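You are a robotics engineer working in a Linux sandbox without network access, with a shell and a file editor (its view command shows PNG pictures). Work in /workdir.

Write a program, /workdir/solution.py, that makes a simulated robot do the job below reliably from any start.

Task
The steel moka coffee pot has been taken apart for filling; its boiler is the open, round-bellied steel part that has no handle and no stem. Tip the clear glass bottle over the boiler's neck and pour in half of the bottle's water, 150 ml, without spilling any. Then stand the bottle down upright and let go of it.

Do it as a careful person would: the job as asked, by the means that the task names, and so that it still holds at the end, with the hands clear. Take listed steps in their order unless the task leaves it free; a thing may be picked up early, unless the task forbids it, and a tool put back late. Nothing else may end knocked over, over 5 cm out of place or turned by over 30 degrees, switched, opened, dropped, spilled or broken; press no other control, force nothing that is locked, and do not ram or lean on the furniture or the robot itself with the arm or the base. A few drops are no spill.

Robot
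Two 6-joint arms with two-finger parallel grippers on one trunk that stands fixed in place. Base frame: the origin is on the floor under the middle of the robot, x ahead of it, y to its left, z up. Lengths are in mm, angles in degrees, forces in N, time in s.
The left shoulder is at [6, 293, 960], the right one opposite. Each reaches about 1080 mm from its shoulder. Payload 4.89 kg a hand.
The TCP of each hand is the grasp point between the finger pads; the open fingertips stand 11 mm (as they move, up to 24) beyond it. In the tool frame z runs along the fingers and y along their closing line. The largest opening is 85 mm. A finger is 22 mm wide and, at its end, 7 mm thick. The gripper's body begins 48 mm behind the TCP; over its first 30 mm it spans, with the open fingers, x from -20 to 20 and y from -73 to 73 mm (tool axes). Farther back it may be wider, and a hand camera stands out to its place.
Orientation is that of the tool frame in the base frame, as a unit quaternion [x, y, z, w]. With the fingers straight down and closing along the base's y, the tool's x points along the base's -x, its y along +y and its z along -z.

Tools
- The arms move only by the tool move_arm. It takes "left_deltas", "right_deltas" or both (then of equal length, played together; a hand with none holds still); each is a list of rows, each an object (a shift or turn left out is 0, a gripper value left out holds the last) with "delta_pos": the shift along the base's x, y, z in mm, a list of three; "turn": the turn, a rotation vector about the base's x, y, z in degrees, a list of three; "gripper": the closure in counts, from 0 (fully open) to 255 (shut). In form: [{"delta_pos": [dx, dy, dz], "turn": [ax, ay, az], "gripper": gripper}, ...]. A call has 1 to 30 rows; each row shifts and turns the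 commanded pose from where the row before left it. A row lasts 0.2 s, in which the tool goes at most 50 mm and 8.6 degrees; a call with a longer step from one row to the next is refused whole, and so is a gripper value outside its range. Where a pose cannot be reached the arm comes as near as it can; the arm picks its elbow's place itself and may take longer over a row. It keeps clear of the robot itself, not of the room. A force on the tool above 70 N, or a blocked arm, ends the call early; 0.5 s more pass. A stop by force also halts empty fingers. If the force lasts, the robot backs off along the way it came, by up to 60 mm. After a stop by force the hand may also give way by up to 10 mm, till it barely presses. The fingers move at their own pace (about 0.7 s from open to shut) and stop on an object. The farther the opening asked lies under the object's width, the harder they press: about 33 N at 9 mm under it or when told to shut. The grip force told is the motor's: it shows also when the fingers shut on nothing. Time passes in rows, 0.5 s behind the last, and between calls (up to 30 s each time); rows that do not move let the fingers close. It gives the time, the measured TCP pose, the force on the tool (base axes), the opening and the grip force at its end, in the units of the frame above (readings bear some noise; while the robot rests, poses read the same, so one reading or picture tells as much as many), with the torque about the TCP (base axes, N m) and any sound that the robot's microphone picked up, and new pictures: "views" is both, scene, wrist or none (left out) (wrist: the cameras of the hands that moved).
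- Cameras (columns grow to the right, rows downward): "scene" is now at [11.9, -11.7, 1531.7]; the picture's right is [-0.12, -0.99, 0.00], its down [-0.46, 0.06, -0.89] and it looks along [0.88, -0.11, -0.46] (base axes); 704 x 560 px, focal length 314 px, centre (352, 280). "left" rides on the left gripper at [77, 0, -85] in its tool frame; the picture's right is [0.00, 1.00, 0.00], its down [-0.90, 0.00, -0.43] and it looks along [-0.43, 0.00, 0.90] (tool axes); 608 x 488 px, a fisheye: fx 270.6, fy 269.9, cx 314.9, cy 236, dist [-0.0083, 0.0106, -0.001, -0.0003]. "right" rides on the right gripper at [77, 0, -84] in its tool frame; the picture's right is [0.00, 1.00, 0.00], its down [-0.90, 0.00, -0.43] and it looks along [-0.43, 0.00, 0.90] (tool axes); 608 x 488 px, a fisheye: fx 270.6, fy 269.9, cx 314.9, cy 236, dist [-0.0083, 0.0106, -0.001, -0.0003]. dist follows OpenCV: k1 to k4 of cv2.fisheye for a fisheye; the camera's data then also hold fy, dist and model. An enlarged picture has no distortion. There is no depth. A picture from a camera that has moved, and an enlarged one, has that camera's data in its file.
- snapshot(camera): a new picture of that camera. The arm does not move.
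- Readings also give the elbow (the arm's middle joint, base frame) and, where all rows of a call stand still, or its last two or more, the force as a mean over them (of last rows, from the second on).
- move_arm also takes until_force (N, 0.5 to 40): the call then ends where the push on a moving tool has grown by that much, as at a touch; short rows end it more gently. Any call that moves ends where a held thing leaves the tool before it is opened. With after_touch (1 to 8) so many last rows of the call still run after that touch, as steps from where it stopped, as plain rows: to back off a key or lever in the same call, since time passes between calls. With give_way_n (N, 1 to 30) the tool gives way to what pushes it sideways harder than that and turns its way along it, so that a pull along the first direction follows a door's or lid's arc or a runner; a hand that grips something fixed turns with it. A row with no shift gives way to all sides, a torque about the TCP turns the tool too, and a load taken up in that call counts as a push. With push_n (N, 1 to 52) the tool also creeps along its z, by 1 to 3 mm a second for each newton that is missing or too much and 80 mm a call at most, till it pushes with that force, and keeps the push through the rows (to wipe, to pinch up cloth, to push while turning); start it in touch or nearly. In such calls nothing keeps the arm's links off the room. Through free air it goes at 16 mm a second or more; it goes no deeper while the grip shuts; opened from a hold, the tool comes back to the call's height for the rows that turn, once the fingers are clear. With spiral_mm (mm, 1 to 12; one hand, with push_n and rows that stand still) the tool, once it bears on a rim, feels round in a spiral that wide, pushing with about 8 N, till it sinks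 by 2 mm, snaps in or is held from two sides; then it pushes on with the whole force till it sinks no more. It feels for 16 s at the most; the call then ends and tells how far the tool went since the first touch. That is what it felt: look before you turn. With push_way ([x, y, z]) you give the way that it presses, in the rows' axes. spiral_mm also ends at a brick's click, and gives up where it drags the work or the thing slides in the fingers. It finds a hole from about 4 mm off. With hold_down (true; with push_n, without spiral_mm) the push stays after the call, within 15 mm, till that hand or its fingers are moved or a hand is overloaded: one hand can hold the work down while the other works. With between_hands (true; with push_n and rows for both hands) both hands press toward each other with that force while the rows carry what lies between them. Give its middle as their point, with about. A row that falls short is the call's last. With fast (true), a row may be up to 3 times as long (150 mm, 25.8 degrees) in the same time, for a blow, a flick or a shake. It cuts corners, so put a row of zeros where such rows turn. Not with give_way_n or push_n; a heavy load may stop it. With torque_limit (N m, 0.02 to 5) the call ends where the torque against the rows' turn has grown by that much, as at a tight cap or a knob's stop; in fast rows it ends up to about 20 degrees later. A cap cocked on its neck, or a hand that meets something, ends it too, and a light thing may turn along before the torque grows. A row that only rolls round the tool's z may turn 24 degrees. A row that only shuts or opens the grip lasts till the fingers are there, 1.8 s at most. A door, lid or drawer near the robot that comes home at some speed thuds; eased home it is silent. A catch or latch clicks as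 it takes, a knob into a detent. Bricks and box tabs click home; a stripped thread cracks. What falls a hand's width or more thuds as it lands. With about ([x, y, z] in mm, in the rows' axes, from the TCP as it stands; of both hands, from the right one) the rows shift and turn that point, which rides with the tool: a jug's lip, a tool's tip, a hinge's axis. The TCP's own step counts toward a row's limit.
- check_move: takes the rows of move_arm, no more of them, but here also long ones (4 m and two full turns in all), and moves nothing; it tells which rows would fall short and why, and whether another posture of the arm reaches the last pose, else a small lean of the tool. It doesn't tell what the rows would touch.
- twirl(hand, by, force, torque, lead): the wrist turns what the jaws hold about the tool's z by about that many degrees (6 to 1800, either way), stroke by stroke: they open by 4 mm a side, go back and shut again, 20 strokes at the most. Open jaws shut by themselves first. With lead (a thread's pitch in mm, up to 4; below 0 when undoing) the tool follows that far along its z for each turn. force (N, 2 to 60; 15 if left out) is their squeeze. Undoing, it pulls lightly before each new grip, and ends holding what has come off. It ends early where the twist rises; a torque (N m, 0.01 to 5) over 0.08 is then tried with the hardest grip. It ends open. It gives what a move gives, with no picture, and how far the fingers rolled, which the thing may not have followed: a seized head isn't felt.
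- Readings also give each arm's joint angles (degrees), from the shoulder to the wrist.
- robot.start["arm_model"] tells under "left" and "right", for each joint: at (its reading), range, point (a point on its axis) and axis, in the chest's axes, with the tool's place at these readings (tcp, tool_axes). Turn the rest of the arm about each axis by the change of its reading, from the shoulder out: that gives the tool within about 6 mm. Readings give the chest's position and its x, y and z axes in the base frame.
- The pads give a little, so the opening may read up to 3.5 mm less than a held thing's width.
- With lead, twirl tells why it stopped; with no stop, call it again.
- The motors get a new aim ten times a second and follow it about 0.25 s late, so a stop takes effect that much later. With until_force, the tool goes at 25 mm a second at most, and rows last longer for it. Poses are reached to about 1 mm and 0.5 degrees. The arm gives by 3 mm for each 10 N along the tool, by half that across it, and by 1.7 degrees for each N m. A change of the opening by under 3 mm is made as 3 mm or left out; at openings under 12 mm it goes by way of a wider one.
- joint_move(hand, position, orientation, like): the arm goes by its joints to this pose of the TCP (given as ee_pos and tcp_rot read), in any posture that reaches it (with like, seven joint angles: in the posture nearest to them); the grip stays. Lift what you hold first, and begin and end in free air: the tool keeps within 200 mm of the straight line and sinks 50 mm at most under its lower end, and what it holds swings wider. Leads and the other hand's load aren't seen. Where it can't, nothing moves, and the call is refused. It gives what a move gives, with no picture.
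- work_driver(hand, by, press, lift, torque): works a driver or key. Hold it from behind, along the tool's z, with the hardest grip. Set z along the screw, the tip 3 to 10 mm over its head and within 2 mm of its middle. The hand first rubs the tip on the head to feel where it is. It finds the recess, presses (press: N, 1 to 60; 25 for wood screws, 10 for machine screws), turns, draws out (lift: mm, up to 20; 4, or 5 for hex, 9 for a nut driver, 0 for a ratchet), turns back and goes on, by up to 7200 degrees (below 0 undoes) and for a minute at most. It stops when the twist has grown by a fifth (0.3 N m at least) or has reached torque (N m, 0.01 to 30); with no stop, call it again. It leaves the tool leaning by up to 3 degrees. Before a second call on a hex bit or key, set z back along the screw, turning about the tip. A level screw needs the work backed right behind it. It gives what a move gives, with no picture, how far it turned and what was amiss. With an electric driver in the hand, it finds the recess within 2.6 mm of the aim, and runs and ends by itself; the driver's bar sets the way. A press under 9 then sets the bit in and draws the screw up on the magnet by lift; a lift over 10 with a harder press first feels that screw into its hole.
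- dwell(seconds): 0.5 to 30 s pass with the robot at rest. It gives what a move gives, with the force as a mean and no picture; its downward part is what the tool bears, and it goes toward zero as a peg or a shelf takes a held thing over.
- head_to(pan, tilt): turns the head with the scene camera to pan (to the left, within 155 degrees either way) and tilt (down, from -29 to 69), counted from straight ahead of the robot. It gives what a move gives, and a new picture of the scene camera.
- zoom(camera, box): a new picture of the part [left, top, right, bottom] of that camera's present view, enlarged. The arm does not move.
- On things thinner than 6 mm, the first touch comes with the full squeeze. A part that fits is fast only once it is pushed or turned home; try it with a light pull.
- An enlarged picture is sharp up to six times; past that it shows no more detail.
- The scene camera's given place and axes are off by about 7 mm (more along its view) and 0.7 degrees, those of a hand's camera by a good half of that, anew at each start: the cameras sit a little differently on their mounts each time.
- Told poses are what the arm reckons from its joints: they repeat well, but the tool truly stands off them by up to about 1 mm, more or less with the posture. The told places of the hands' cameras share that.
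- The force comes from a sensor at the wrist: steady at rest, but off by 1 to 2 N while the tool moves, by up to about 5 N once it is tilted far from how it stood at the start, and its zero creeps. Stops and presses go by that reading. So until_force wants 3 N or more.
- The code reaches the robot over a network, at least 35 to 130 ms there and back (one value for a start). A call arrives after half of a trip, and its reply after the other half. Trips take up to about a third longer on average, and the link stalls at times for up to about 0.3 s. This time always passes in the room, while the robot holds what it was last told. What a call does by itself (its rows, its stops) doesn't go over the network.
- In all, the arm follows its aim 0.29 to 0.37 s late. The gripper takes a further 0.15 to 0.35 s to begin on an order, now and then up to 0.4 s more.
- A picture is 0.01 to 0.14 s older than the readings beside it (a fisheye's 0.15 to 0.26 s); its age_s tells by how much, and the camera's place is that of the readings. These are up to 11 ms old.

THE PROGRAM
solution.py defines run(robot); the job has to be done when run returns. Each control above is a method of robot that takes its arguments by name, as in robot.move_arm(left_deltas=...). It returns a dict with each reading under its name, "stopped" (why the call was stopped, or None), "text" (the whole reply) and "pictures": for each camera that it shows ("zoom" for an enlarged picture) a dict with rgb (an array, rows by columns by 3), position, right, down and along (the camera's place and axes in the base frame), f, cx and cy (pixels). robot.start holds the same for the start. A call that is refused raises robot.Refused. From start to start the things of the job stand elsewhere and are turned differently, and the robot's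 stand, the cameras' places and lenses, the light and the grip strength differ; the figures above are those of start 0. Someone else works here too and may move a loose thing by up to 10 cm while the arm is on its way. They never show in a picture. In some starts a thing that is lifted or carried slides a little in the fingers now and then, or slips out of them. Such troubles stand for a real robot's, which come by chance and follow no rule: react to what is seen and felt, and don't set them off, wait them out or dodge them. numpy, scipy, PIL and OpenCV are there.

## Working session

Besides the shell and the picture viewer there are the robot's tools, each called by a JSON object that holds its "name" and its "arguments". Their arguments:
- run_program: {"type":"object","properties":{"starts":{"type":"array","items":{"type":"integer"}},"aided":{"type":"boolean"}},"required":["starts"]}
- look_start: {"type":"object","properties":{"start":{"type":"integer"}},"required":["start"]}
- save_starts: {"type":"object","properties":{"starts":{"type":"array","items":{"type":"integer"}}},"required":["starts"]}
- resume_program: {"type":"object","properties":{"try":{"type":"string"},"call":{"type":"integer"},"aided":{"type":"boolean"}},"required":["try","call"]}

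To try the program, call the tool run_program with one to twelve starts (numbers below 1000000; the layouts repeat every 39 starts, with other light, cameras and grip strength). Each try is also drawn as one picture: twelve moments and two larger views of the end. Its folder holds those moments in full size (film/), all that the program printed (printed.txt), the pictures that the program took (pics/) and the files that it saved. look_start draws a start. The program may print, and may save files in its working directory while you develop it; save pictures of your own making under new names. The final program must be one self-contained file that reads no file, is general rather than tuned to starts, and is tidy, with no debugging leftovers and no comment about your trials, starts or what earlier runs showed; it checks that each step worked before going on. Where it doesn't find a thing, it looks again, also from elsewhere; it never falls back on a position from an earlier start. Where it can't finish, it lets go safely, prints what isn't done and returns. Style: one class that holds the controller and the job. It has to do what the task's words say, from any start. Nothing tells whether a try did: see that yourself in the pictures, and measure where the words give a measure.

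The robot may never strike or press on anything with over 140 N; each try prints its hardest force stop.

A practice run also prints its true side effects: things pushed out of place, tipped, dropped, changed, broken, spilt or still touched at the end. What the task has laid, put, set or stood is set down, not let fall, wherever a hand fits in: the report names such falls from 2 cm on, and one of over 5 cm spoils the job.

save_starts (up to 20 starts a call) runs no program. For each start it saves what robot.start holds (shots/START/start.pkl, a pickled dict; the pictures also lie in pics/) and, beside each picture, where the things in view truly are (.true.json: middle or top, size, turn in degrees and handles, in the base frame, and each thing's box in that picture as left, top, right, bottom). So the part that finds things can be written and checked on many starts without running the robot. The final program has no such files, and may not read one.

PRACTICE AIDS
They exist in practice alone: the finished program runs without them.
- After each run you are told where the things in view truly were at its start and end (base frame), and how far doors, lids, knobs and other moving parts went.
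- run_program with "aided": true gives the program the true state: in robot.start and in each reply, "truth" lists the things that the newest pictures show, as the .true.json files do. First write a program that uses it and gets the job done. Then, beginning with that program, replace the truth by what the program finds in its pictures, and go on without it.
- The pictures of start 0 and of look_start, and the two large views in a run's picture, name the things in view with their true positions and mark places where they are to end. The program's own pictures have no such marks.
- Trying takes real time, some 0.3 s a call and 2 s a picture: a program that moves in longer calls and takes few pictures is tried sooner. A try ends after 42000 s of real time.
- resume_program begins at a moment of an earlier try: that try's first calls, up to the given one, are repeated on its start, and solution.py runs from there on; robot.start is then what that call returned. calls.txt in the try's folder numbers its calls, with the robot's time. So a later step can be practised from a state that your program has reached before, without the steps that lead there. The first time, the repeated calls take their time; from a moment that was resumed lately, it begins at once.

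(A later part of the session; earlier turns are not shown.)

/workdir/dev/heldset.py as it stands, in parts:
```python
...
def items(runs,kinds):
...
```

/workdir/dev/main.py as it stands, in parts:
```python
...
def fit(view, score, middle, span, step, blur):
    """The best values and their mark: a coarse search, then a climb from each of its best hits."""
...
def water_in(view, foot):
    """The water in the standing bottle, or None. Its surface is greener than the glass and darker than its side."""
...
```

```bash
cd /workdir; cat dev/main.py
```

```text
"""Pours 150 ml of water from the glass bottle into the moka pot's boiler.

The left hand does the job, held level with its camera on top, so that the tool's x points
up, its y to the right and its z ahead. Things are found by fitting their outlines to the
edges in that camera's pictures. Lengths are in mm, angles in degrees, volumes in ml.
"""

import itertools

import cv2
import numpy as np
from scipy.spatial.transform import Rotation

UP = np.array([0.0, 0.0, 1.0])

# The job
DOSE = 150.0
DOSE_TOLERANCE = 15.0
ROUNDS = 8

# The things; a thing's place is the middle of its foot
BOTTLE_HEIGHT = 162.0
BOTTLE_PROFILE = ([0.0, 118.0, BOTTLE_HEIGHT], [40.1, 40.1, 30.0])  # heights, outer radii
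BOTTLE_WALL = 2.7
BOTTLE_FLOOR = 4.5
BORE = BOTTLE_PROFILE[1][0] - BOTTLE_WALL
LIP = np.array([0.0, -29.0, 0.0])  # from the middle of the mouth, in tool axes
BOILER_HEIGHT = 88.0
BOILER_NECK = (40.0, 43.5)  # inner and outer radius
KEY_OFFSETS = (0, 40, 80, 140, 180, 220, 260)  # the hob's keys, from the left one
WORKTOP = np.array([850.0, 0.0, 894.0])  # middle of the area that is searched
WORKTOP_SPAN = (240.0, 480.0, 0.0)

# The hand
ARM_FOOT = np.array([60.0, 420.0])  # the upright axis that the arm swings about
LEVEL_POSTURE = [14, -8, 0, 110, 10, -85, 0]
FINGER_TOP = (9.5, (44.0, 49.5), (-26.1, 7.9))  # x, y span and z span of an open finger's bright face
GRIP_HEIGHT = 73.0
GRIP_MOUTH = np.array([BOTTLE_HEIGHT - GRIP_HEIGHT, 0.0, 2.0])  # the mouth in the tool frame
CARRY_HEIGHT = 40.0
KEY_CLEARANCE = 58.0  # from the bottle's axis to the row of keys
HAND_CLEARANCE = 138.0  # from the hand's axis to the boiler's axis
LOOKOUTS = (([540, 80, 1150], -18, 22), ([550, 50, 1100], -32, 14), ([520, 200, 1170], -8, 24))
STAND_OFFS = ((220, 70), (150, 35), (75, 0))  # how far behind and above the grip the hand stops to look
WIDE_BOX, NEAR_BOX, GRIP_BOX = [110, 90, 520, 330], [160, 70, 470, 390], [150, 25, 480, 450]

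# The pour. A slow stream clings to the glass and runs back under the shoulder, so the bottle
# is tipped briskly, and its lip is kept beyond the neck's middle while the stream is weak.
ROW_TIME = 0.2
ROW_TURN = 8.3  # the briskest tipping, in degrees a row
AIM_TILT = 56.0
FLOW = 70.0  # ml/s
LIP_TILTS = [56, 64, 72, 80, 88, 95]
LIP_BEYOND = [0, 0, 0, 0, 0, 0]  # past the neck's middle
LIP_ABOVE = [61, 52, 41, 30, 19, 13]  # over the rim
OUTFLOW = 0.667  # ml/s for each square mm of the water's head over the lip


# Geometry

def level_hand(yaw, pitch=0.0):
    """The tool's orientation with the camera on top, headed to yaw and dipped by pitch."""
    ahead = Rotation.from_matrix([[0, 0, 1], [0, -1, 0], [1, 0, 0]])
    return Rotation.from_euler("ZY", [yaw, pitch], degrees=True) * ahead


def bearing(place):
    """The yaw at which the arm points straight at a place."""
    x, y = place[:2] - ARM_FOOT
    return np.degrees(np.arctan2(y, x))


def project(view, points):
    """Pixel positions of points in a pinhole or fisheye view."""
    x, y, z = np.moveaxis((points - view["position"]) @ view["axes"].T, -1, 0)
    if view.get("model") == "fisheye":
        radius = np.hypot(x, y) + 1e-9
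        angle = np.arctan2(radius, z)
        scale = angle * np.polyval([*view["dist"][::-1], 1.0], angle ** 2) / radius
    else:
        scale = 1.0 / np.maximum(z, 1.0)
    return np.stack([view["cx"] + view["f"] * scale * x,
                     view["cy"] + view.get("fy", view["f"]) * scale * y], -1)


def facing(view, feet, axes):
    """For round things: foot, axis, the directions to the camera and to the right, and the camera's range and height."""
    feet = np.atleast_2d(feet)[:, None]
    axes = np.atleast_2d(axes)[:, None]
    sight = view["position"] - feet
    height = (sight * axes).sum(-1, keepdims=True)
    front = sight - height * axes
    distance = np.linalg.norm(front, axis=-1, keepdims=True) + 1e-9
    front = front / distance
    return feet, axes, front, np.cross(axes, front), distance, height


def arc(frame, height, radius, first, last, count):
    """Points and tangents of an arc round the axis; 0 degrees faces the camera, 90 is its right."""
    feet, axes, front, right = frame[:4]
    angle = np.radians(np.linspace(first, last, count))[:, None]
    cos, sin = np.cos(angle), np.sin(angle)
    return feet + height * axes + radius * (cos * front + sin * right), cos * right - sin * front


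def flank(frame, side, low, high, inset=0.0):
    """Points and tangents of the bottle's left (-1) or right (1) outline between two heights."""
    feet, axes, front, right, distance, eye = frame
    height = np.linspace(low, high, 24)[:, None]
    radius = np.interp(height, *BOTTLE_PROFILE) - inset
    slope = (radius[-1] - radius[0]) / (high - low)
    cos = np.clip((radius - slope * (height - eye)) / distance, -1.0, 1.0)
    outward = cos * front + side * np.sqrt(1.0 - cos ** 2) * right
    return feet + height * axes + radius * outward, side * (axes + slope * outward)


# Vision

def sample(image, pixels):
    """The image's values at rows of pixel positions; zero outside it."""
    return cv2.remap(image, pixels.astype(np.float32), None, cv2.INTER_LINEAR)


def by_likeness(view):
    """The view (tool frame) redrawn the brighter, the more it looks like the bottle between the fingers."""
    image = cv2.GaussianBlur(view["image"], (0, 0), 0.7)
    patch = lattice(np.array([40.0, 0.0, GRIP_MOUTH[2]]), (20, 20, 0), (4, 4, 1))
    change = image - np.median(sample(image, project(view, patch[None]))[0], 0)
    change = 2.0 * change - change.mean(-1, keepdims=True)  # a change of colour counts double
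    return {**view, "image": -np.sqrt((change ** 2).mean(-1, keepdims=True)).repeat(3, -1)}


def edge_meter(view, blur):
    """A function that gives each colour's rise in brightness across curves, from their right to their left."""
    image = cv2.GaussianBlur(view["image"], (0, 0), blur)
    by_column = cv2.Sobel(image, -1, 1, 0, scale=0.31 * blur)
    by_row = cv2.Sobel(image, -1, 0, 1, scale=0.31 * blur)

    def across(curve):
        points, tangents = curve
        pixels = project(view, points)
        way = project(view, points + 0.5 * tangents) - pixels
        way /= np.linalg.norm(way, axis=-1, keepdims=True) + 1e-9
        return sample(by_column, pixels) * way[..., 1:] - sample(by_row, pixels) * way[..., :1]

    return across


def support(rises, soft, sign=0, run=6):
    """How well curves lie on an edge, at most 1. With a sign, that side has to be the brighter."""
    rises = rises.reshape(len(rises), -1, run, 3).mean(2)
    step = sign * rises.mean(-1) if sign else np.sqrt((rises ** 2).mean(-1))
    return (step / (np.abs(step) + soft)).mean(-1)


def lattice(middle, span, step):
    """All points within span of the middle, step apart."""
    counts = np.round(np.divide(span, step)).astype(int)
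    return middle + step * np.array(list(itertools.product(*(range(-n, n + 1) for n in counts))))


def fit(view, score, middle, span, step, blur):
    """The best values and their mark: a coarse search, then a climb from each of its best hits."""
    step = np.array(step, float)
    guesses = lattice(middle, span, step)
    meters = [edge_meter(view, b) for b in (blur, 0.6 * blur + 0.2, 0.9)]
    marks = np.concatenate([score(view, meters[0], part)
                            for part in np.array_split(guesses, len(guesses) // 2000 + 1)])
    around = lattice(0.0, step, step)
    hits = []
    for _ in range(5):
        values = guesses[marks.argmax()]
        marks[(np.abs(guesses - values) <= 2.5 * step).all(1)] = -np.inf
        for meter, share in zip(meters + meters[-1:], (0.7, 0.4, 0.2, 0.1)):
            for _ in range(5):
                trials = values + share * around
                results = score(view, meter, trials)
                values = trials[results.argmax()]
        hits.append((values, results.max()))
    return max(hits, key=lambda hit: hit[1])


def fingers_score(view, across, shifts):
    """Marks shifts of the camera by the bright top faces of the open fingers (tool frame)."""
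    x, (inner, outer), (rear, tip) = FINGER_TOP
    marks = []
    for side in (-1, 1):
        corners = np.array([[x, side * y, z] for y, z in
                            ((inner, rear), (outer, rear), (outer, tip), (inner, tip))])
        # The first and last edges border on the dark finger, the others on any background.
        for edge, (sign, count) in enumerate(((side, 6), (0, 12), (0, 6), (side, 12))):
            start, way = corners[edge], corners[(edge + 1) % 4] - corners[edge]
            points = start + np.linspace(0.15, 0.85, count)[:, None] * way - shifts[:, None]
            marks.append(count * support(across((points, way / np.linalg.norm(way))), 0.3, sign))
    return sum(marks) / 72


def standing_score(view, across, feet):
    """Marks places for the upright bottle by its flanks, shoulders, mouth and the water's bright foot."""
    frame = facing(view, feet, UP)
    marks = [support(across(flank(frame, side, low, high)), 0.15)
             for side in (-1, 1) for low, high in ((10, 62), (64, 116), (120, 160))]
    marks.append(support(across(arc(frame, BOTTLE_HEIGHT, 29.5, -80, 80, 24)), 0.15))
    marks += 2 * [support(across(arc(frame, 3.2, 34.8, -60, 60, 24)), 0.15, sign=1)]
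    return np.sqrt(np.maximum(marks, 0.0)).mean(0) ** 2


def held_score(view, across, grips):
    """Marks grips, each the mouth's place in the tool frame and the bottle's lean about the closing line."""
    lean = np.radians(grips[:, 3])
    axes = np.stack([np.cos(lean), 0 * lean, np.sin(lean)], -1)
    frame = facing(view, grips[:, :3] - BOTTLE_HEIGHT * axes, axes)
    walls = sum(weight * support(across(flank(frame, side, low, high, inset)), 0.08, sign=1)
                for side in (-1, 1) for low, high in ((84, 117), (120, 160))
                for weight, inset in ((2, 0.0), (1, BOTTLE_WALL))) / 3
    mouth = (2 * support(across(arc(frame, BOTTLE_HEIGHT, 29.8, -70, 70, 48)), 0.08, sign=-1)
             + support(across(arc(frame, BOTTLE_HEIGHT, 28.5, 100, 260, 24)), 0.08, sign=1, run=4))
    off_pads = grips[:, 2] - grips[:, 0] * np.tan(lean) - GRIP_MOUTH[2]
    return (walls + mouth) / 7 - 0.008 * np.abs(off_pads) - 0.002 * np.abs(grips[:, 3])


def neck_score(view, across, feet):
    """Marks places for the boiler by its bright rim round a dark opening."""
    frame = facing(view, feet, UP)
    inner, outer = BOILER_NECK
    return np.mean([support(across(arc(frame, BOILER_HEIGHT, radius, first, first + 170, 24)), 0.3, sign, run=3)
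                    for radius, first, sign in ((inner, -85, -1), (inner, 95, -1), (outer, 95, 1))], 0)


def boiler_score(view, across, feet):
    """Marks places for the boiler by its neck and by the shine of its belly, which a ring on the hob lacks."""
    frame = facing(view, feet, UP)
    grey = view["image"].mean(-1)
    belly = sample(grey, project(view, arc(frame, 76.0, 47.0, -60, 60, 12)[0])).mean(-1)
    opening = sample(grey, project(view, arc(frame, BOILER_HEIGHT, 26.0, 0, 330, 12)[0])).mean(-1)
    return 0.75 * neck_score(view, across, feet) + 0.25 * np.tanh(belly - opening)


def water_in(view, foot):
    """The water in the standing bottle, or None. Its surface is greener than the glass and darker than its side."""
    levels = np.arange(10.0, 112.0, 0.25)
    frame = facing(view, foot + levels[:, None] * UP, UP)
    across = edge_meter(view, 1.0)
    near = -across(arc(frame, 0.0, BORE, -70, 70, 48)).mean((1, 2))
    far = across(arc(frame, 0.0, BORE, 75, 285, 72)).mean(1) @ [-1, 1, 0]
    best = (far + 0.1 * near).argmax()
    return np.pi * BORE ** 2 * (levels[best] - BOTTLE_FLOOR) / 1000 if far[best] > 0.010 else None


def key_row(view, height):
    """The x of the hob's row of keys, or None. The keys show as bright dots in a plan of the worktop."""
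    xs = WORKTOP[0] + np.arange(-WORKTOP_SPAN[0], WORKTOP_SPAN[0], 2.0)
    ys = WORKTOP[1] + np.arange(-WORKTOP_SPAN[1], WORKTOP_SPAN[1], 2.0)
    x, y = np.meshgrid(xs, ys, indexing="ij")
    plan = sample(view["image"].mean(-1), project(view, np.stack([x, y, 0 * x + height], -1)))
    plan = cv2.GaussianBlur(plan, (0, 0), 1.5)
    circle = cv2.circle(np.zeros((15, 15), np.uint8), (7, 7), 7, 1)
    dots = np.tanh(np.maximum(plan - cv2.dilate(plan, circle), 0.0) / 0.15)
    marks = np.mean([np.roll(dots, offset // 2, 1) for offset in KEY_OFFSETS], 0).max(1)
    return xs[marks.argmax()] if marks.max() > 0.45 else None


# Water

def water_at(tilt, heads):
    """The water in the tipped bottle when its surface stands so high over the lip."""
    heights = np.arange(BOTTLE_FLOOR, BOTTLE_HEIGHT)
    radii = np.interp(heights, *BOTTLE_PROFILE) - BOTTLE_WALL
    tilt = np.radians(tilt)
    depths = ((BOTTLE_HEIGHT - heights) * np.cos(tilt) + np.expand_dims(heads, -1)) / np.sin(tilt)
    cos = np.clip((radii[-1] - depths) / radii, -1.0, 1.0)
    return (radii ** 2 * (np.arccos(cos) - cos * np.sqrt(1.0 - cos ** 2))).sum(-1) / 1000


def water_left(water, tilts):
    """What stays in the bottle when it runs through these tilts, one a row. The lip acts as a weir."""
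    heads = np.arange(30.0)
    for tilt in np.interp(np.arange(0, len(tilts) - 1, 0.1), range(len(tilts)), tilts):
        water -= 0.1 * ROW_TIME * OUTFLOW * np.interp(water, water_at(tilt, heads), heads) ** 2
    return water


def stroke_for(water, rest):
    """The tilts, one a row, that pour the water down to the rest in an even stream with a brisk start and end."""
    tilts = np.arange(100.0, AIM_TILT, -1.0)
    levels = np.linspace(water, rest, max(round((water - rest) / FLOW / ROW_TIME), 2))
    even = np.interp(levels, [water_at(tilt, np.sqrt(FLOW / OUTFLOW)) for tilt in tilts], tilts)

    def stroke(flowing):
        rise, fall = (np.arange(tilt - ROW_TURN, AIM_TILT, -ROW_TURN) for tilt in flowing[[0, -1]])
        return [AIM_TILT, *rise[::-1], *flowing, *fall, AIM_TILT]

    trims = np.linspace(3.0, -6.0, 7)
    return stroke(even + np.interp(rest, [water_left(water, stroke(even + trim)) for trim in trims], trims))


class Pourer:
    """The controller of the left arm, and the job."""

    def __init__(self, robot):
        self.robot = robot
        self.readings = robot.start
        self.camera_shift, self.camera_mark = np.zeros(3), 0.0
        self.bottle = self.boiler = self.keys_x = None
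        self.mouth = GRIP_MOUTH
        self.holding = False
        self.first_water = self.water = None

    # Moving

    def call(self, control, **arguments):
        """Runs a control that moves or waits; False if it was stopped."""
        self.readings = getattr(self.robot, control)(**arguments)
        return not self.readings["stopped"]

    def pose(self):
        return np.array(self.readings["left_ee_pos"]), Rotation.from_quat(self.readings["left_tcp_rot"])

    def follow(self, poses, **options):
        """Moves through the poses, one a row; False if stopped."""
        poses = [self.pose(), *poses]
        rows = [{"delta_pos": (end - start).tolist(), "turn": (after * before.inv()).as_rotvec(degrees=True).tolist()}
                for (start, before), (end, after) in zip(poses, poses[1:])]
        return all(self.call("move_arm", left_deltas=rows[i:i + 30], **options) for i in range(0, len(rows), 30))

    def go(self, position, rotation, step=15.0, turn=4.5, **options):
        """Moves straight to a pose, by at most step and turn a row; False if stopped or fallen short."""
        start, before = self.pose()
        way, swing = position - start, (rotation * before.inv()).as_rotvec()
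        rows = int(max(np.linalg.norm(way) / step, np.degrees(np.linalg.norm(swing)) / turn)) + 1
        shares = np.arange(1, rows + 1) / rows
        if not self.follow([(start + s * way, Rotation.from_rotvec(s * swing) * before) for s in shares], **options):
            return False
        end, after = self.pose()
        return np.linalg.norm(end - position) < 5.0 and np.degrees((after * rotation.inv()).magnitude()) < 2.5

    def go_back(self, back, up):
        position, rotation = self.pose()
        return self.go(position - rotation.apply([0, 0, back]) + up * UP, rotation)

    def set_fingers(self, closure):
        self.call("move_arm", left_deltas=[{"gripper": closure}])

    def grips(self):
        """Whether the fingers stand as far apart as some part of the bottle is wide."""
        return 55.0 < self.readings["left_grip_width"] < 83.0

    # Seeing

    def look(self, box=None):
        """A picture of the hand's camera, enlarged if a box is given, with its camera in the tool frame."""
        reply = self.robot.zoom(camera="left", box=box) if box else self.robot.snapshot(camera="left")
        picture = reply["pictures"]["zoom" if box else "left"]
        position, rotation = self.pose()
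        axes = rotation.inv().apply(np.array([picture["right"], picture["down"], picture["along"]]))
        place = rotation.inv().apply(np.array(picture["position"]) - position)
        return {**picture, "position": place, "axes": axes, "image": np.log(picture["rgb"].astype(np.float32) + 25.0)}

    def from_tool(self, view):
        """The view with its camera's true place on the hand."""
        return {**view, "position": view["position"] + self.camera_shift}

    def from_base(self, view):
        """The view with its camera's true place in the base frame."""
        position, rotation = self.pose()
        return {**view, "position": position + rotation.apply(view["position"] + self.camera_shift),
                "axes": rotation.apply(view["axes"])}

    def look_past_fingers(self, box):
        """A view in the base frame. The open fingers in it tell how the camera sits on its mount."""
        view = self.look(box)
        shift, mark = fit(view, fingers_score, np.zeros(3), (12, 9, 15), (1.5, 1.5, 1.5), 2.5)
        if mark > max(self.camera_mark - 0.05, 0.4):
            self.camera_shift, self.camera_mark = shift, mark
        return self.from_base(view)

    def sight_bottle(self, view, middle, span, step, least):
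        """Looks for the standing bottle, which has to show its water as well."""
        foot, mark = fit(view, standing_score, middle, span, (step, step, 4.0), 1.8)
        water = water_in(view, foot)
        if mark < least or water is None:
            return False
        self.bottle, self.water = foot, water
        return True

    def sight_boiler(self, view, score, middle, span, step):
        foot, mark = fit(view, score, middle, span, (step, step, 3.0), 1.8)
        if mark < 0.42:
            return False
        self.boiler = foot
        return True

    def sight_grip(self):
        """Measures where the bottle lies in the hand; True if that is still about where it was taken."""
        (x, _, z, lean), mark = fit(by_likeness(self.from_tool(self.look(GRIP_BOX))), held_score,
                                    np.array([70.0, 0.0, 2.0, 0.0]), (27, 0.8, 16, 9), (1.5, 0.8, 2.0, 3.0), 2.0)
        if mark < 0.31:
            return False
        self.mouth = np.array([x, 0.0, z])
        return abs(x - GRIP_MOUTH[0]) < 9.0 and abs(z - GRIP_MOUTH[2]) < 11.0 and abs(lean) < 6.0

    # Planning

    def boiler_gap(self, place, yaw):
        """How far a level hand at this place and yaw passes from the boiler's axis."""
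        _, right, ahead = level_hand(yaw).inv().apply(self.boiler - place)
        return np.hypot(right, max(ahead, 0.0))

    def heading(self, place):
        """The hand's orientation for taking or leaving the bottle at a place, swung clear of the boiler."""
        yaws = bearing(place) + np.arange(2.0, 27.0, 4.0)
        return level_hand(max(yaws, key=lambda yaw: min(self.boiler_gap(place, yaw), HAND_CLEARANCE)))

    def resting_place(self):
        """The place nearest to where the bottle stood that is clear of the keys and the boiler."""
        place = np.array([max(self.bottle[0], self.keys_x + KEY_CLEARANCE), *self.bottle[1:]])
        while self.boiler_gap(place, bearing(place) + 2.0) < HAND_CLEARANCE:
            place[1] -= 5.0
        return place

    def carrying(self, place, rotation, height=CARRY_HEIGHT):
        """The pose that holds the upright bottle so high over a place."""
        return place + (height + BOTTLE_HEIGHT) * UP - rotation.apply(self.mouth), rotation

    def beside_boiler(self):
        """The pose from which the tipping starts: the boiler is ahead on the left, in plain view."""
        rotation = level_hand(bearing(self.boiler) - 8.0)
        return self.carrying(self.boiler + rotation.apply([0.0, 140.0, -50.0]), rotation)

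    def over_neck(self, tilt):
        """The pose that holds the bottle tipped to the left by tilt, with its lip over the boiler's neck."""
        upright = self.beside_boiler()[1]
        rotation = upright * Rotation.from_euler("z", -tilt, degrees=True)
        # A bottle that has slid down brings the lower finger nearer to the rim.
        finger_room = max(GRIP_MOUTH[0] - self.mouth[0], 0.0) * np.interp(tilt, [64, 80], [1.0, 0.0])
        above = BOILER_HEIGHT + np.interp(tilt, LIP_TILTS, LIP_ABOVE) + finger_room
        lip = self.boiler + upright.apply([above, -np.interp(tilt, LIP_TILTS, LIP_BEYOND), 0.0])
        return lip - rotation.apply(self.mouth + LIP), rotation

    # The steps

    def level_the_hand(self):
        for position in ([520, 130, 1150], [500, 220, 1190], [460, 300, 1220]):
            try:
                if self.call("joint_move", hand="left", position=position, like=LEVEL_POSTURE,
                             orientation=level_hand(-15, 15).as_quat().tolist()):
                    return
            except self.robot.Refused:
                continue
        raise RuntimeError("the hand could not be turned level")

    def survey(self):
        """Finds the bottle, the boiler and the hob's keys, from one lookout after another."""
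        bottle = boiler = False
        for position, yaw, pitch in LOOKOUTS:
            self.go(np.array(position), level_hand(yaw, pitch), step=35.0, turn=7.0)
            view = self.look_past_fingers(WIDE_BOX)
            bottle = bottle or self.sight_bottle(view, WORKTOP, WORKTOP_SPAN, 6.0, least=0.61)
            boiler = boiler or self.sight_boiler(view, boiler_score, WORKTOP, WORKTOP_SPAN, 6.0)
            self.keys_x = self.keys_x or key_row(view, WORKTOP[2] + 4.0)
            if bottle and boiler and self.keys_x:
                return
        raise RuntimeError("no " + ("upright bottle" if not bottle else "boiler" if not boiler else "hob") + " was found")

    def close_in(self, back, up):
        """Goes to a stand-off from the bottle and looks, till the bottle is seen where the hand aims."""
        for _ in range(4):
            aim, rotation = self.bottle, self.heading(self.bottle)
            if not self.go(aim + rotation.apply([GRIP_HEIGHT + up, 0.0, -back]), rotation, step=25.0):
                return False
            if not self.sight_bottle(self.look_past_fingers(NEAR_BOX), aim, (120.0, 120.0, 4.0), 3.0, least=0.5):
                return False
            if np.linalg.norm(self.bottle - aim) < 0.07 * back:
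                return True
        return False

    def pick_up(self):
        """Takes the bottle round its body and lifts it; False, with an empty hand, if it wasn't there."""
        if not all(self.close_in(back, up) for back, up in STAND_OFFS):
            return False
        self.first_water = self.first_water or self.water
        self.mouth, rotation = GRIP_MOUTH, self.pose()[1]
        grip, _ = self.carrying(self.bottle, rotation, 0.0)
        lined_up = self.go(grip - rotation.apply([0.0, 0.0, 60.0]), rotation)
        if lined_up and self.go(grip, rotation, step=10.0) and self.sight_grip():
            self.set_fingers(255)
            self.holding = self.grips()
        if not self.holding:
            self.let_go()
            return False
        self.go(*self.carrying(self.bottle, rotation), step=8.0)
        return True

    def aim(self, pose, score, span):
        """Goes to a pose by the boiler and checks grip and boiler, till both are as the pose took them to be."""
        for _ in range(3):
            if not (self.go(*pose()) and self.grips()):
                return False
            if not (self.sight_grip() and self.sight_boiler(self.from_base(self.look()), score, self.boiler, span, 3.0)):
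                return False
            if np.linalg.norm(pose()[0] - self.pose()[0]) < 12.0:
                return True
        return False

    def pour(self):
        """Carries the bottle to the boiler and pours what is missing, unless grip or aim is in doubt."""
        tilts = stroke_for(self.water, self.first_water - DOSE)
        if (self.grips() and self.sight_grip()
                and self.aim(self.beside_boiler, boiler_score, (120.0, 120.0, 3.0))
                and self.aim(lambda: self.over_neck(AIM_TILT), neck_score, (15.0, 15.0, 3.0))
                and self.go(*self.over_neck(AIM_TILT))):
            if not self.follow([self.over_neck(tilt) for tilt in tilts[1:]]):
                self.go(*self.over_neck(AIM_TILT), turn=ROW_TURN)

    def put_down(self):
        """Rights the bottle, stands it down clear of the keys, and lets go once the hob bears it."""
        if self.grips():
            self.sight_grip()
            if self.pose()[1].apply([1, 0, 0])[2] < 0.98:
                self.go(*self.beside_boiler())
                self.sight_grip()
        if self.grips():
            position, rotation = self.pose()
            self.go(np.array([*position[:2], self.carrying(self.bottle, rotation)[0][2]]), rotation)
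            place = self.resting_place()
            rotation = self.heading(place)
            self.go(*self.carrying(place, rotation))
            self.sight_grip()
            for _ in range(4):
                self.go(*self.carrying(place, rotation, -8.0), step=3.0, until_force=3.5)
                if self.pose()[0][2] < self.carrying(place, rotation, 8.0)[0][2]:
                    break
            self.bottle = place
        self.let_go()

    def let_go(self):
        self.set_fingers(0)
        self.holding = False
        self.go_back(STAND_OFFS[-1][0] - GRIP_MOUTH[2], 0.0)

    def poured(self):
        return self.first_water - self.water if self.first_water else 0.0

    def do_job(self):
        self.level_the_hand()
        self.survey()
        for _ in range(ROUNDS):
            if self.pick_up():
                self.pour()
                self.put_down()
                if self.close_in(*STAND_OFFS[-1]) and self.poured() > DOSE - DOSE_TOLERANCE:
                    return
            self.go_back(60.0, 70.0)
            self.survey()
            if self.poured() > DOSE - DOSE_TOLERANCE:
                return
        raise RuntimeError("the bottle could not be held over the boiler")

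    def run(self):
        try:
            self.do_job()
        except (RuntimeError, self.robot.Refused) as trouble:
            print(f"Not done: {trouble}. {self.poured():.0f} of {DOSE:.0f} ml have left the bottle.")
            if self.holding:
                self.put_down()
        else:
            verdict = "Done" if self.poured() < DOSE + DOSE_TOLERANCE else "Not done, too much"
            print(f"{verdict}: poured {self.poured():.0f} of {self.first_water:.0f} ml; the bottle stands upright.")
        self.go_back(60.0, 70.0)


def run(robot):
    Pourer(robot).run()
```

```bash
cd /workdir; ls; ls dev; cat dev/wrap.py; cat dev/ids.py; cat dev/xflow.py; cat dev/heldset.py; cat dev/scan.py
```

```text
dev
pics
runs
shots
solution.py
start0
summ.py
cam.py
data.py
e1.py
e2.py
e3.py
e4.py
e5.py
flow.py
heldset.py
heldtest.py
hobs.py
ids.py
kin.py
main.py
main_v0.py
main_v1.py
model.py
mont.py
off.py
off2.py
off3.py
off4.py
reach.py
scan.py
t1.py
t10.py
t11.py
t2.py
t20.py
t3.py
t4.py
t5.py
t6.py
t7.py
t8.py
t9.py
vis.py
vol.py
wrap.py
x15.py
xflow.py
xlib.py
xwin.py


# ---- development logging
import pickle as _pickle
np.set_printoptions(precision=1, suppress=True, linewidth=220)
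_LOG, _PICS, _STATE = [], [], {}
_fit = fit


def _truth(name, half):
    for thing in _STATE.get("truth") or []:
        if thing["name"] == name:
            return np.array(thing["centre"]) - [0, 0, half]


def fit(view, score, *a):
    values, mark = _fit(view, score, *a)
    note = ""
    if score is standing_score and _truth("soda flask", 81) is not None:
        note = "err %s water %s" % (values - _truth("soda flask", 81), round(water_in(view, values) or 0))
    if score is standing_score and not note:
        note = "water %s" % round(water_in(view, values) or 0)
    if score in (boiler_score, neck_score) and _truth("moka pot", 44) is not None:
        note = "err %s" % (values - _truth("moka pot", 44))
    if score is held_score and _truth("soda flask", 0) is not None:
        p, r = _STATE["job"].pose()
        note = "true %s" % (r.inv().apply(_truth("soda flask", 0) - p) + [81, 0, 0])
    _LOG.append("      fit %s #%d %s %.2f %s" % (score.__name__[:-6], len(_PICS) - 1, values, mark, note))
    return values, mark


class _Spy:
    def __init__(self, robot):
        self._robot, self.start, self.Refused, self.n = robot, robot.start, robot.Refused, 0

    def __getattr__(self, name):
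        def control(**k):
            reply = getattr(self._robot, name)(**k)
            self.n += 1
            if reply.get("pictures"):
                _STATE["truth"] = reply.get("truth")
                job = _STATE["job"]
                _PICS.append((self.n, name, next(iter(reply["pictures"].values())),
                              {**{a: b for a, b in job.readings.items() if a not in ("pictures", "arm_model")}, "truth": reply.get("truth")}))
            else:
                _LOG.append("    %d %s n%d t%.1f p%s w%.1f f%s %s" % (
                    self.n, name, len(k.get("left_deltas", [])), reply["time_s"], np.array(reply["left_ee_pos"]),
                    reply["left_grip_width"], np.array(reply["left_ft_force"]), reply["stopped"] or ""))
            return reply
        return control


def _traced(name):
    method = getattr(Pourer, name)

    def traced(self, *a, **k):
        _LOG.append("> " + name)
        result = method(self, *a, **k)
        if result is False:
            _LOG.append("< %s False" % name)
        return result
    setattr(Pourer, name, traced)


for _name in ("survey", "close_in", "pick_up", "aim", "pour", "put_down", "let_go"):
    _traced(_name)


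def run(robot):
    _STATE["job"] = job = Pourer(_Spy(robot))
    try:
        job.run()
    finally:
        print("rounds", sum(line == "> pick_up" for line in _LOG), "fails", [line[2:-6] for line in _LOG if line[0] == "<"])
        open("log.txt", "w").write("\n".join(_LOG) + "\n")
        _pickle.dump(_PICS, open("pics.pkl", "wb"))

_IDS={0: (360, 146, 1281), 1: (417, 225, 1272), 2: (419, 222, 1256), 3: (506, 243, 1234), 4: (369, 123, 1274), 5: (365, 131, 1296), 6: (500, 254, 1229), 7: (454, 138, 1230), 8: (430, 201, 1258), 9: (371, 114, 1248), 10: (366, 131, 1303), 11: (444, 168, 1229), 12: (372, 108, 1299), 13: (363, 136, 1316), 14: (381, 69, 1288), 15: (448, 157, 1232), 16: (374, 103, 1238), 17: (356, 155, 1296), 18: (369, 121, 1261), 19: (457, 127, 1220), 20: (362, 140, 1294), 21: (372, 107, 1298), 22: (364, 134, 1270), 23: (439, 179, 1237), 24: (444, 168, 1235), 25: (362, 140, 1323), 26: (454, 137, 1232), 27: (361, 142, 1318)}

def _which(robot):
    p = np.array(robot.start["left_ee_pos"])
    return min(_IDS, key=lambda k: np.linalg.norm(p - _IDS[k]))

_run0 = run


def run(robot):
    global FLOW, LIP_BEYOND
    k = _which(robot); FLOW, b = _V[k % len(_V)]; LIP_BEYOND = [min(b, 4)] + [b] * 5; print("layout", k, "flow", FLOW, "lip", b)
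    _run0(robot)
    P = _STATE["job"]
    rot = level_hand(bearing(P.boiler), 55)
    P.go(P.boiler + [0, 0, 88] - rot.apply([-45, 0, 115]), rot, step=30, turn=7)
    robot.zoom(camera="left", box=[190, 130, 440, 380])
import re,glob,pickle,sys,numpy as np
from main import *
class Fake:
    start={}
    def zoom(s,**k): return {'pictures':{'zoom':s.pic}}
    def snapshot(s,**k): return {'pictures':{'left':s.pic}}
def arr(s): return np.array(s.split(),float)
def items(runs,kinds):
  for run in runs:
    for d in sorted(glob.glob(f'/workdir/runs/{run}_start*')):
        Pc=pickle.load(open(d+'/pics.pkl','rb')); f=Fake(); P=Pourer(f); ctx=''
        for l in open(d+'/log.txt'):
            if l[0]=='>': ctx=l[2:].strip()
            m=re.match(r'\s+fit (\w+) #(\d+) \[(.*?)\] (\S+) ?(?:(err|true) \[(.*?)\])?(?: ?water (\d+))?',l)
            if not m: continue
            kind,i,v,mark,_,e,w=m.groups(); i=int(i); v=arr(v); mark=float(mark)
            if kind=='fingers' and mark>max(P.camera_mark-.05,.4): P.camera_shift,P.camera_mark=v,mark
            if kind in kinds:
                f.pic=Pc[i][2]; P.readings=Pc[i][3]; raw=P.look(1)
                yield dict(name=d.split('/')[-1]+'#%d'%i,kind=kind,ctx=ctx,view=P.from_tool(raw) if kind=='held' else P.from_base(raw),v=v,mark=mark,e=arr(e) if e else None,water=w,width=P.readings['left_grip_width'])
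if __name__=='__main__':
    import cv2; from PIL import Image
    T=[]
    for it in items(sys.argv[1:],['held']):
        v,e=it['v'],it['e']
        if e is None: continue
        dz=v[2]-81*np.sin(np.radians(v[3]))-e[2]
        if abs(dz)>4.5:
            print(it['name'],it['ctx'],v,it['mark'],e,round(dz,1),it['width'])
            T.append(np.vstack([cv2.resize(it['view']['rgb'],(380,380)),cv2.resize(np.clip(255+by_likeness(it['view'])['image']*400,0,255).astype('uint8'),(380,380))]))
    Image.fromarray(np.hstack(T[:5])).save('/tmp/v/a.png')
import sys,re,glob,numpy as np
np.set_printoptions(precision=2,suppress=True,linewidth=200)
S={}
def arr(s): return np.array(s.split(),float)
for run in sys.argv[1:]:
  for d in sorted(glob.glob(f'/workdir/runs/{run}_start*')):
    name=d.split('/')[-1]; ctx=''; prev=None; notes=[]
    for l in open(d+'/log.txt'):
        if l[0]=='>': ctx=l[2:].strip()
        if l[0]=='<': notes.append(l.strip())
        if 'stopped' in l and 'as much as was asked' not in l: notes.append(l.strip()[:200])
        m=re.match(r'\s+fit (\w+) #(\d+) \[(.*?)\] (\S+) ?(?:(err|true) \[(.*?)\])?(?: ?water (\d+))?',l)
        if not m: continue
        kind,i,v,mark,_,e,w=m.groups(); v=arr(v); mark=float(mark); e=arr(e) if e else None
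        key=kind+('/survey' if ctx=='survey' and kind!='fingers' else '')
        if kind=='held':
            if e is not None: e=np.array([v[0]-e[0],v[1]-e[1],v[2]-81*np.sin(np.radians(v[3]))-e[2]])
            if prev is not None and abs(v[0]-prev)>2.5 and v[0]<prev: notes.append('slide %.0f@%s'%(prev-v[0],ctx))
            prev=v[0]
        S.setdefault(key,[]).append((mark,name+'#'+i,e))
        if e is not None and np.abs(e[:2]).max()>(20 if 'survey' in key else 7): notes.append('%s#%s err%s %.2f'%(key,i,e,mark))
    if notes: print(name,'; '.join(notes))
for k,v in S.items():
    v.sort(key=lambda a:a[0]); E=np.array([a[2] for a in v if a[2] is not None])
    print(k,len(v),'median %.2f'%v[len(v)//2][0],[(a[0],a[1]) for a in v[:4]],*(('mean',E.mean(0),'sd',E.std(0),'max',np.abs(E).max(0)) if len(E) else ()))
```

```bash
cd /workdir/dev; cp main.py main_v2.py; sed -i 's/if mark < 0.31:/if mark < 0.27:/' main.py; cat > st.py <<'EOF'
import sys,time,numpy as np
from heldset import *
import main
np.set_printoptions(precision=1,suppress=True,linewidth=200)
rng=np.random.default_rng(0)
its=[it for it in items(['008','011','012'],['standing']) if it['ctx']!='survey']
print(len(its))
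its.sort(key=lambda it:it['mark'])
for it in its[:14]:
    res=[]
    for k in range(4):
        off=rng.uniform(-3,3,3)*[1,1,.5]
        t=time.time()
        f,m=fit(it['view'],standing_score,it['v']+off,(30,30,4),(3.,3.,4.),1.8)
        res.append('%.2f %s w%.0f'%(m,f-it['v'],water_in(it['view'],f) or 0))
    print(it['name'],it['ctx'],it['mark'],it['e'],it['water'],'|',' | '.join(res))
EOF
python st.py
```

```text
172
008_start25#13 close_in 0.49 [-2.4  1.2 -2. ] 175 | 0.62 [ 2.3 -1.1  1.8] w158 | 0.63 [ 2.5 -1.1  1.6] w158 | 0.63 [ 2.7 -1.3  1.7] w156 | 0.63 [ 2.3 -1.1  1.7] w158
012_start47#13 close_in 0.55 [ 2.3 -2.4 -4.8] 155 | 0.65 [-2.4  3.2  4.3] w149 | 0.65 [-2.2  3.1  4.1] w149 | 0.65 [-2.1  3.1  4.2] w148 | 0.64 [-2.3  3.1  4. ] w149
011_start8#15 close_in 0.58 [ 0.8 -0.5 -0.4] 155 | 0.58 [ 0.1 -0.1 -0.1] w155 | 0.59 [-0.1 -0.1  0.1] w155 | 0.59 [-0.1 -0.1  0.1] w154 | 0.58 [ 0.1 -0.1 -0.2] w155
011_start8#3 close_in 0.59 [ 1.  -0.3 -0.4] 300 | 0.59 [-0.1 -0.1 -0.3] w301 | 0.59 [-0.3  0.1 -0.1] w301 | 0.59 [-0.  -0.1 -0.3] w301 | 0.59 [-0.4  0.2 -0. ] w301
012_start48#3 close_in 0.59 [-0.2  0.8 -0.4] 302 | 0.59 [-0.1  0.2  0.1] w302 | 0.59 [-0.1  0.2 -0.1] w302 | 0.59 [-0.1  0.  -0.1] w302 | 0.59 [-0.3  0.2 -0.1] w303
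011_start4#13 close_in 0.6 [ 1.7  1.1 -2. ] 152 | 0.60 [ 0. -0. -0.] w152 | 0.60 [-0.1 -0.  -0.3] w154 | 0.60 [-0. -0. -0.] w152 | 0.60 [ 0.  -0.1 -0.3] w153
011_start1#15 close_in 0.61 [0.5 0.5 0.4] 154 | 0.61 [ 0.2  0.  -0. ] w153 | 0.61 [0.2 0.1 0.3] w153 | 0.61 [-0.   0.1 -0. ] w154 | 0.61 [ 0.3 -0.1  0.1] w153
011_start4#3 close_in 0.61 [ 1.   1.8 -2.8] 305 | 0.61 [ 0.1 -0.1  0.2] w304 | 0.61 [ 0.2 -0.2 -0.1] w305 | 0.62 [ 0.2 -0.2  0.1] w304 | 0.62 [ 0.1 -0.1  0.2] w304
011_start7#13 close_in 0.61 [0.8 1.1 0.8] 160 | 0.61 [-0.  -0.2 -0. ] w159 | 0.60 [ 0.1 -0.1 -0. ] w159 | 0.60 [ 0.  -0.2 -0.3] w160 | 0.60 [-0.1 -0.  -0.3] w161
012_start48#13 close_in 0.61 [ 0.1  0.9 -0.4] 144 | 0.62 [-0.1 -0.1 -0.1] w144 | 0.61 [ 0.2 -0.2 -0.3] w144 | 0.61 [ 0.  -0.2 -0.3] w144 | 0.62 [-0.2 -0.1 -0.1] w145
012_start48#14 close_in 0.61 [-0.2  1.2 -0.4] 144 | 0.61 [-0.3  0.2  0.2] w144 | 0.61 [-0.2  0.1  0. ] w144 | 0.61 [-0.4  0.2  0.1] w145 | 0.61 [-0.4  0.2  0.2] w145
008_start15#8 close_in 0.62 [ 0.4 -0.6 -2. ] 304 | 0.62 [-0.2  0.1  0.2] w304 | 0.53 [-1.4  0.7 -4.4] w327 | 0.62 [-0.2  0.1  0.2] w304 | 0.62 [-0.  -0.   0.1] w303
008_start25#3 close_in 0.62 [ 0.4 -0.5 -1.2] 303 | 0.62 [ 0.   0.1 -0.2] w303 | 0.62 [ 0.1 -0.2  0.2] w301 | 0.62 [ 0.1 -0.2 -0.1] w303 | 0.62 [ 0.  -0.2 -0.2] w303
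011_start2#14 close_in 0.62 [ 0.1  0.1 -2.4] 157 | 0.62 [-0.3  0.2 -0.1] w159 | 0.62 [-0.2  0.2 -0.2] w159 | 0.62 [-0.4  0.2  0. ] w158 | 0.62 [-0.2  0.1 -0.1] w158
```

```bash
cd /workdir/dev; cat > st2.py <<'EOF'
import sys,time,numpy as np
from heldset import *
import main
np.set_printoptions(precision=1,suppress=True,linewidth=200)
rng=np.random.default_rng(0)
its=[it for it in items(['008','011','012'],['standing']) if it['ctx']!='survey']
bad1=bad2=0; T=0; E=[]; M=[]
for it in its:
    R=[]
    for k in range(3):
        off=rng.uniform(-3,3,3)*[1,1,.6]
        f,m=fit(it['view'],standing_score,it['v']+off,(15,15,4),(3.,3.,4.),1.8)
        t=time.time()
        f2,m2=fit(it['view'],standing_score,f,(6,6,6),(1.2,1.2,1.2),1.2); T+=time.time()-t
        R.append((m,m2,water_in(it['view'],f) or 0,water_in(it['view'],f2) or 0,*f2))
    R=np.array(R); best=R[:,:2].max()
    b1=(R[:,0]<best-.03).sum(); b2=(R[:,1]<best-.03).sum(); bad1+=b1; bad2+=b2
    if it['e'] is not None: E.append(R[0,4:]-it['v']+it['e'])
    M.append(R[:,1].min())
    if b1 or b2 or np.ptp(R[:,3])>4: print(it['name'],it['mark'],it['water'],np.array2string(R[:,:4],precision=2).replace('\n',''))
E=np.array(E); print(bad1,bad2,T/len(its)/3,E.mean(0),E.std(0),np.abs(E).max(0),np.sort(M)[:8]*100)
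EOF
time python st2.py
```

```text
008_start24#13 0.67 159 [[  0.53   0.67 163.69 159.29] [  0.67   0.67 158.2  158.2 ] [  0.67   0.67 159.29 159.29]]
011_start11#10 0.67 301 [[  0.67   0.67 305.41 301.01] [  0.67   0.67 305.41 305.41] [  0.67   0.67 305.41 305.41]]
012_start49#13 0.67 148 [[  0.67   0.67 148.31 149.41] [  0.67   0.67 148.31 149.41] [  0.54   0.67 173.58 149.41]]
2 0 0.18990862415742504 [-0.   0.1 -0.6] [1.  1.  1.2] [3.  3.7 3.2] [59.  59.1 59.5 60.7 60.9 61.  61.3 61.7]
real	3m15.330s
user	3m11.058s
sys	0m4.084s
```

```bash
cd /workdir; for d in runs/012_start* runs/008_start*; do echo $d $(cat $d/printed.txt | head -5 | tr '\n' ' '); done; ls runs/012_start39; cat runs/012_start39/*.txt | tail -30 | cut -c1-250
```

```text
runs/012_start39 layout 4 flow 70.0 lip 0 Done: poured 152 of 304 ml; the bottle stands upright. rounds 1 fails []
runs/012_start40 layout 17 flow 70.0 lip -12 Done: poured 148 of 300 ml; the bottle stands upright. rounds 1 fails []
runs/012_start41 layout 27 flow 40.0 lip -8 Done: poured 147 of 303 ml; the bottle stands upright. rounds 2 fails []
runs/012_start42 layout 10 flow 40.0 lip 4 Done: poured 149 of 301 ml; the bottle stands upright. rounds 1 fails []
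runs/012_start43 layout 2 flow 40.0 lip 4 Done: poured 148 of 303 ml; the bottle stands upright. rounds 1 fails []
runs/012_start44 layout 14 flow 40.0 lip 4 Done: poured 152 of 303 ml; the bottle stands upright. rounds 1 fails []
runs/012_start45 layout 4 flow 70.0 lip 0 Done: poured 148 of 303 ml; the bottle stands upright. rounds 1 fails []
runs/012_start46 layout 12 flow 70.0 lip 0 Done: poured 153 of 302 ml; the bottle stands upright. rounds 1 fails []
runs/012_start47 layout 17 flow 70.0 lip -12 Done: poured 153 of 302 ml; the bottle stands upright. rounds 1 fails []
runs/012_start48 layout 9 flow 70.0 lip -12 Done: poured 158 of 302 ml; the bottle stands upright. rounds 1 fails []
runs/012_start49 layout 19 flow 40.0 lip -8 Done: poured 154 of 302 ml; the bottle stands upright. rounds 1 fails []
runs/012_start51 layout 18 flow 40.0 lip 4 Done: poured 155 of 302 ml; the bottle stands upright. rounds 1 fails []
runs/008_start15 Done: poured 143 of 305 ml; the bottle stands upright. rounds 2 fails []
runs/008_start16 Done: poured 152 of 303 ml; the bottle stands upright. rounds 1 fails []
runs/008_start17 Done: poured 146 of 303 ml; the bottle stands upright. rounds 1 fails []
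runs/008_start18 Done: poured 153 of 303 ml; the bottle stands upright. rounds 1 fails []
runs/008_start19 Done: poured 163 of 302 ml; the bottle stands upright. rounds 1 fails []
runs/008_start20 Done: poured 143 of 303 ml; the bottle stands upright. rounds 1 fails []
runs/008_start21 Done: poured 152 of 303 ml; the bottle stands upright. rounds 1 fails []
runs/008_start22 Done: poured 152 of 304 ml; the bottle stands upright. rounds 1 fails []
runs/008_start23 Done: poured 144 of 302 ml; the bottle stands upright. rounds 1 fails []
runs/008_start24 Done: poured 145 of 304 ml; the bottle stands upright. rounds 1 fails []
runs/008_start25 Done: poured 145 of 303 ml; the bottle stands upright. rounds 1 fails ['close_in']
runs/008_start26 Done: poured 153 of 303 ml; the bottle stands upright. rounds 1 fails []
calls.txt
film
film.png
log.txt
pics
pics.pkl
printed.txt
solution.py
      fit held #5 [89.2 -0.6  3.2  0. ] 0.41 true [90.4 -0.6  3.1]
> aim
    16 move_arm n5 t25.9 p[ 837.5  -49.7 1001.6] w79.5 f[-0.5 -0.6 -5.3] 
      fit held #6 [88.9 -0.8  3.4  0. ] 0.49 true [90.4 -0.7  3.6]
      fit boiler #7 [953.2  45.  891.9] 0.64 err [ 2.2  0.  -4.1]
> aim
    19 move_arm n13 t31.1 p[ 903.3  -30.5 1015.4] w79.5 f[-0.1 -0.1 -5.1] 
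      fit held #8 [89.5 -1.3  3.4  0. ] 0.53 true [90.9  0.   3. ]
      fit neck #9 [949.9  43.5 893.7] 0.60 err [-1.1 -1.5 -2.3]
    22 move_arm n1 t32.9 p[ 900.2  -32.2 1016.9] w79.5 f[ 0.1 -0.3 -4.5] 
    23 move_arm n17 t37.0 p[ 900.5  -31.9 1016.5] w79.5 f[ 0.2 -0.8 -3. ] 
> put_down
      fit held #10 [89.2 -1.1  3.8  0. ] 0.52 true [90.3  0.3  3.1]
    25 move_arm n13 t41.1 p[ 831.9  -49.5 1005.9] w79.5 f[-0.1 -0.8 -3.3] 
      fit held #11 [89.4 -1.1  3.4  0. ] 0.50 true [90.1 -0.3  3.4]
    27 move_arm n1 t42.8 p[ 832.2  -49.4 1007.6] w79.5 f[-0.5 -0.3 -3.6] 
    28 move_arm n5 t44.5 p[ 845.4 -113.9 1006.9] w79.5 f[-0.5 -0.3 -3.5] 
      fit held #12 [88.8 -0.6  3.6  0.3] 0.53 true [90.1 -1.   3.7]
    30 move_arm n16 t48.8 p[ 844.9 -114.2  967.7] w79.5 f[-1.   0.2  0. ] stopped in row 16 (left hand): the force on the tool changed by as much as was asked; the commanded pose now lies on the row's line, as far along as the tool got
> let_go
    31 move_arm n1 t50.1 p[ 844.9 -114.2  967.8] w85.2 f[-0.2 -0.4 -0.2] 
    32 move_arm n5 t51.9 p[782.6 -74.7 968.1] w85.2 f[ 0.4 -0.5 -0.5] 
> close_in
    33 move_arm n1 t52.8 p[784.7 -75.  966.6] w85.2 f[-0.6 -0.4 -0.6] 
      fit fingers #13 [-1.4  1.4  0. ] 0.52 
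      fit standing #13 [ 848.  -115.2  894.4] 0.63 err [ 0.  -0.2 -1.6] water 153
    35 move_arm n7 t55.9 p[ 733.3  -43.3 1036.8] w85.2 f[ 0.1 -0.7 -0.6] 
layout 4 flow 70.0 lip 0
Done: poured 152 of 304 ml; the bottle stands upright.
rounds 1 fails []
```

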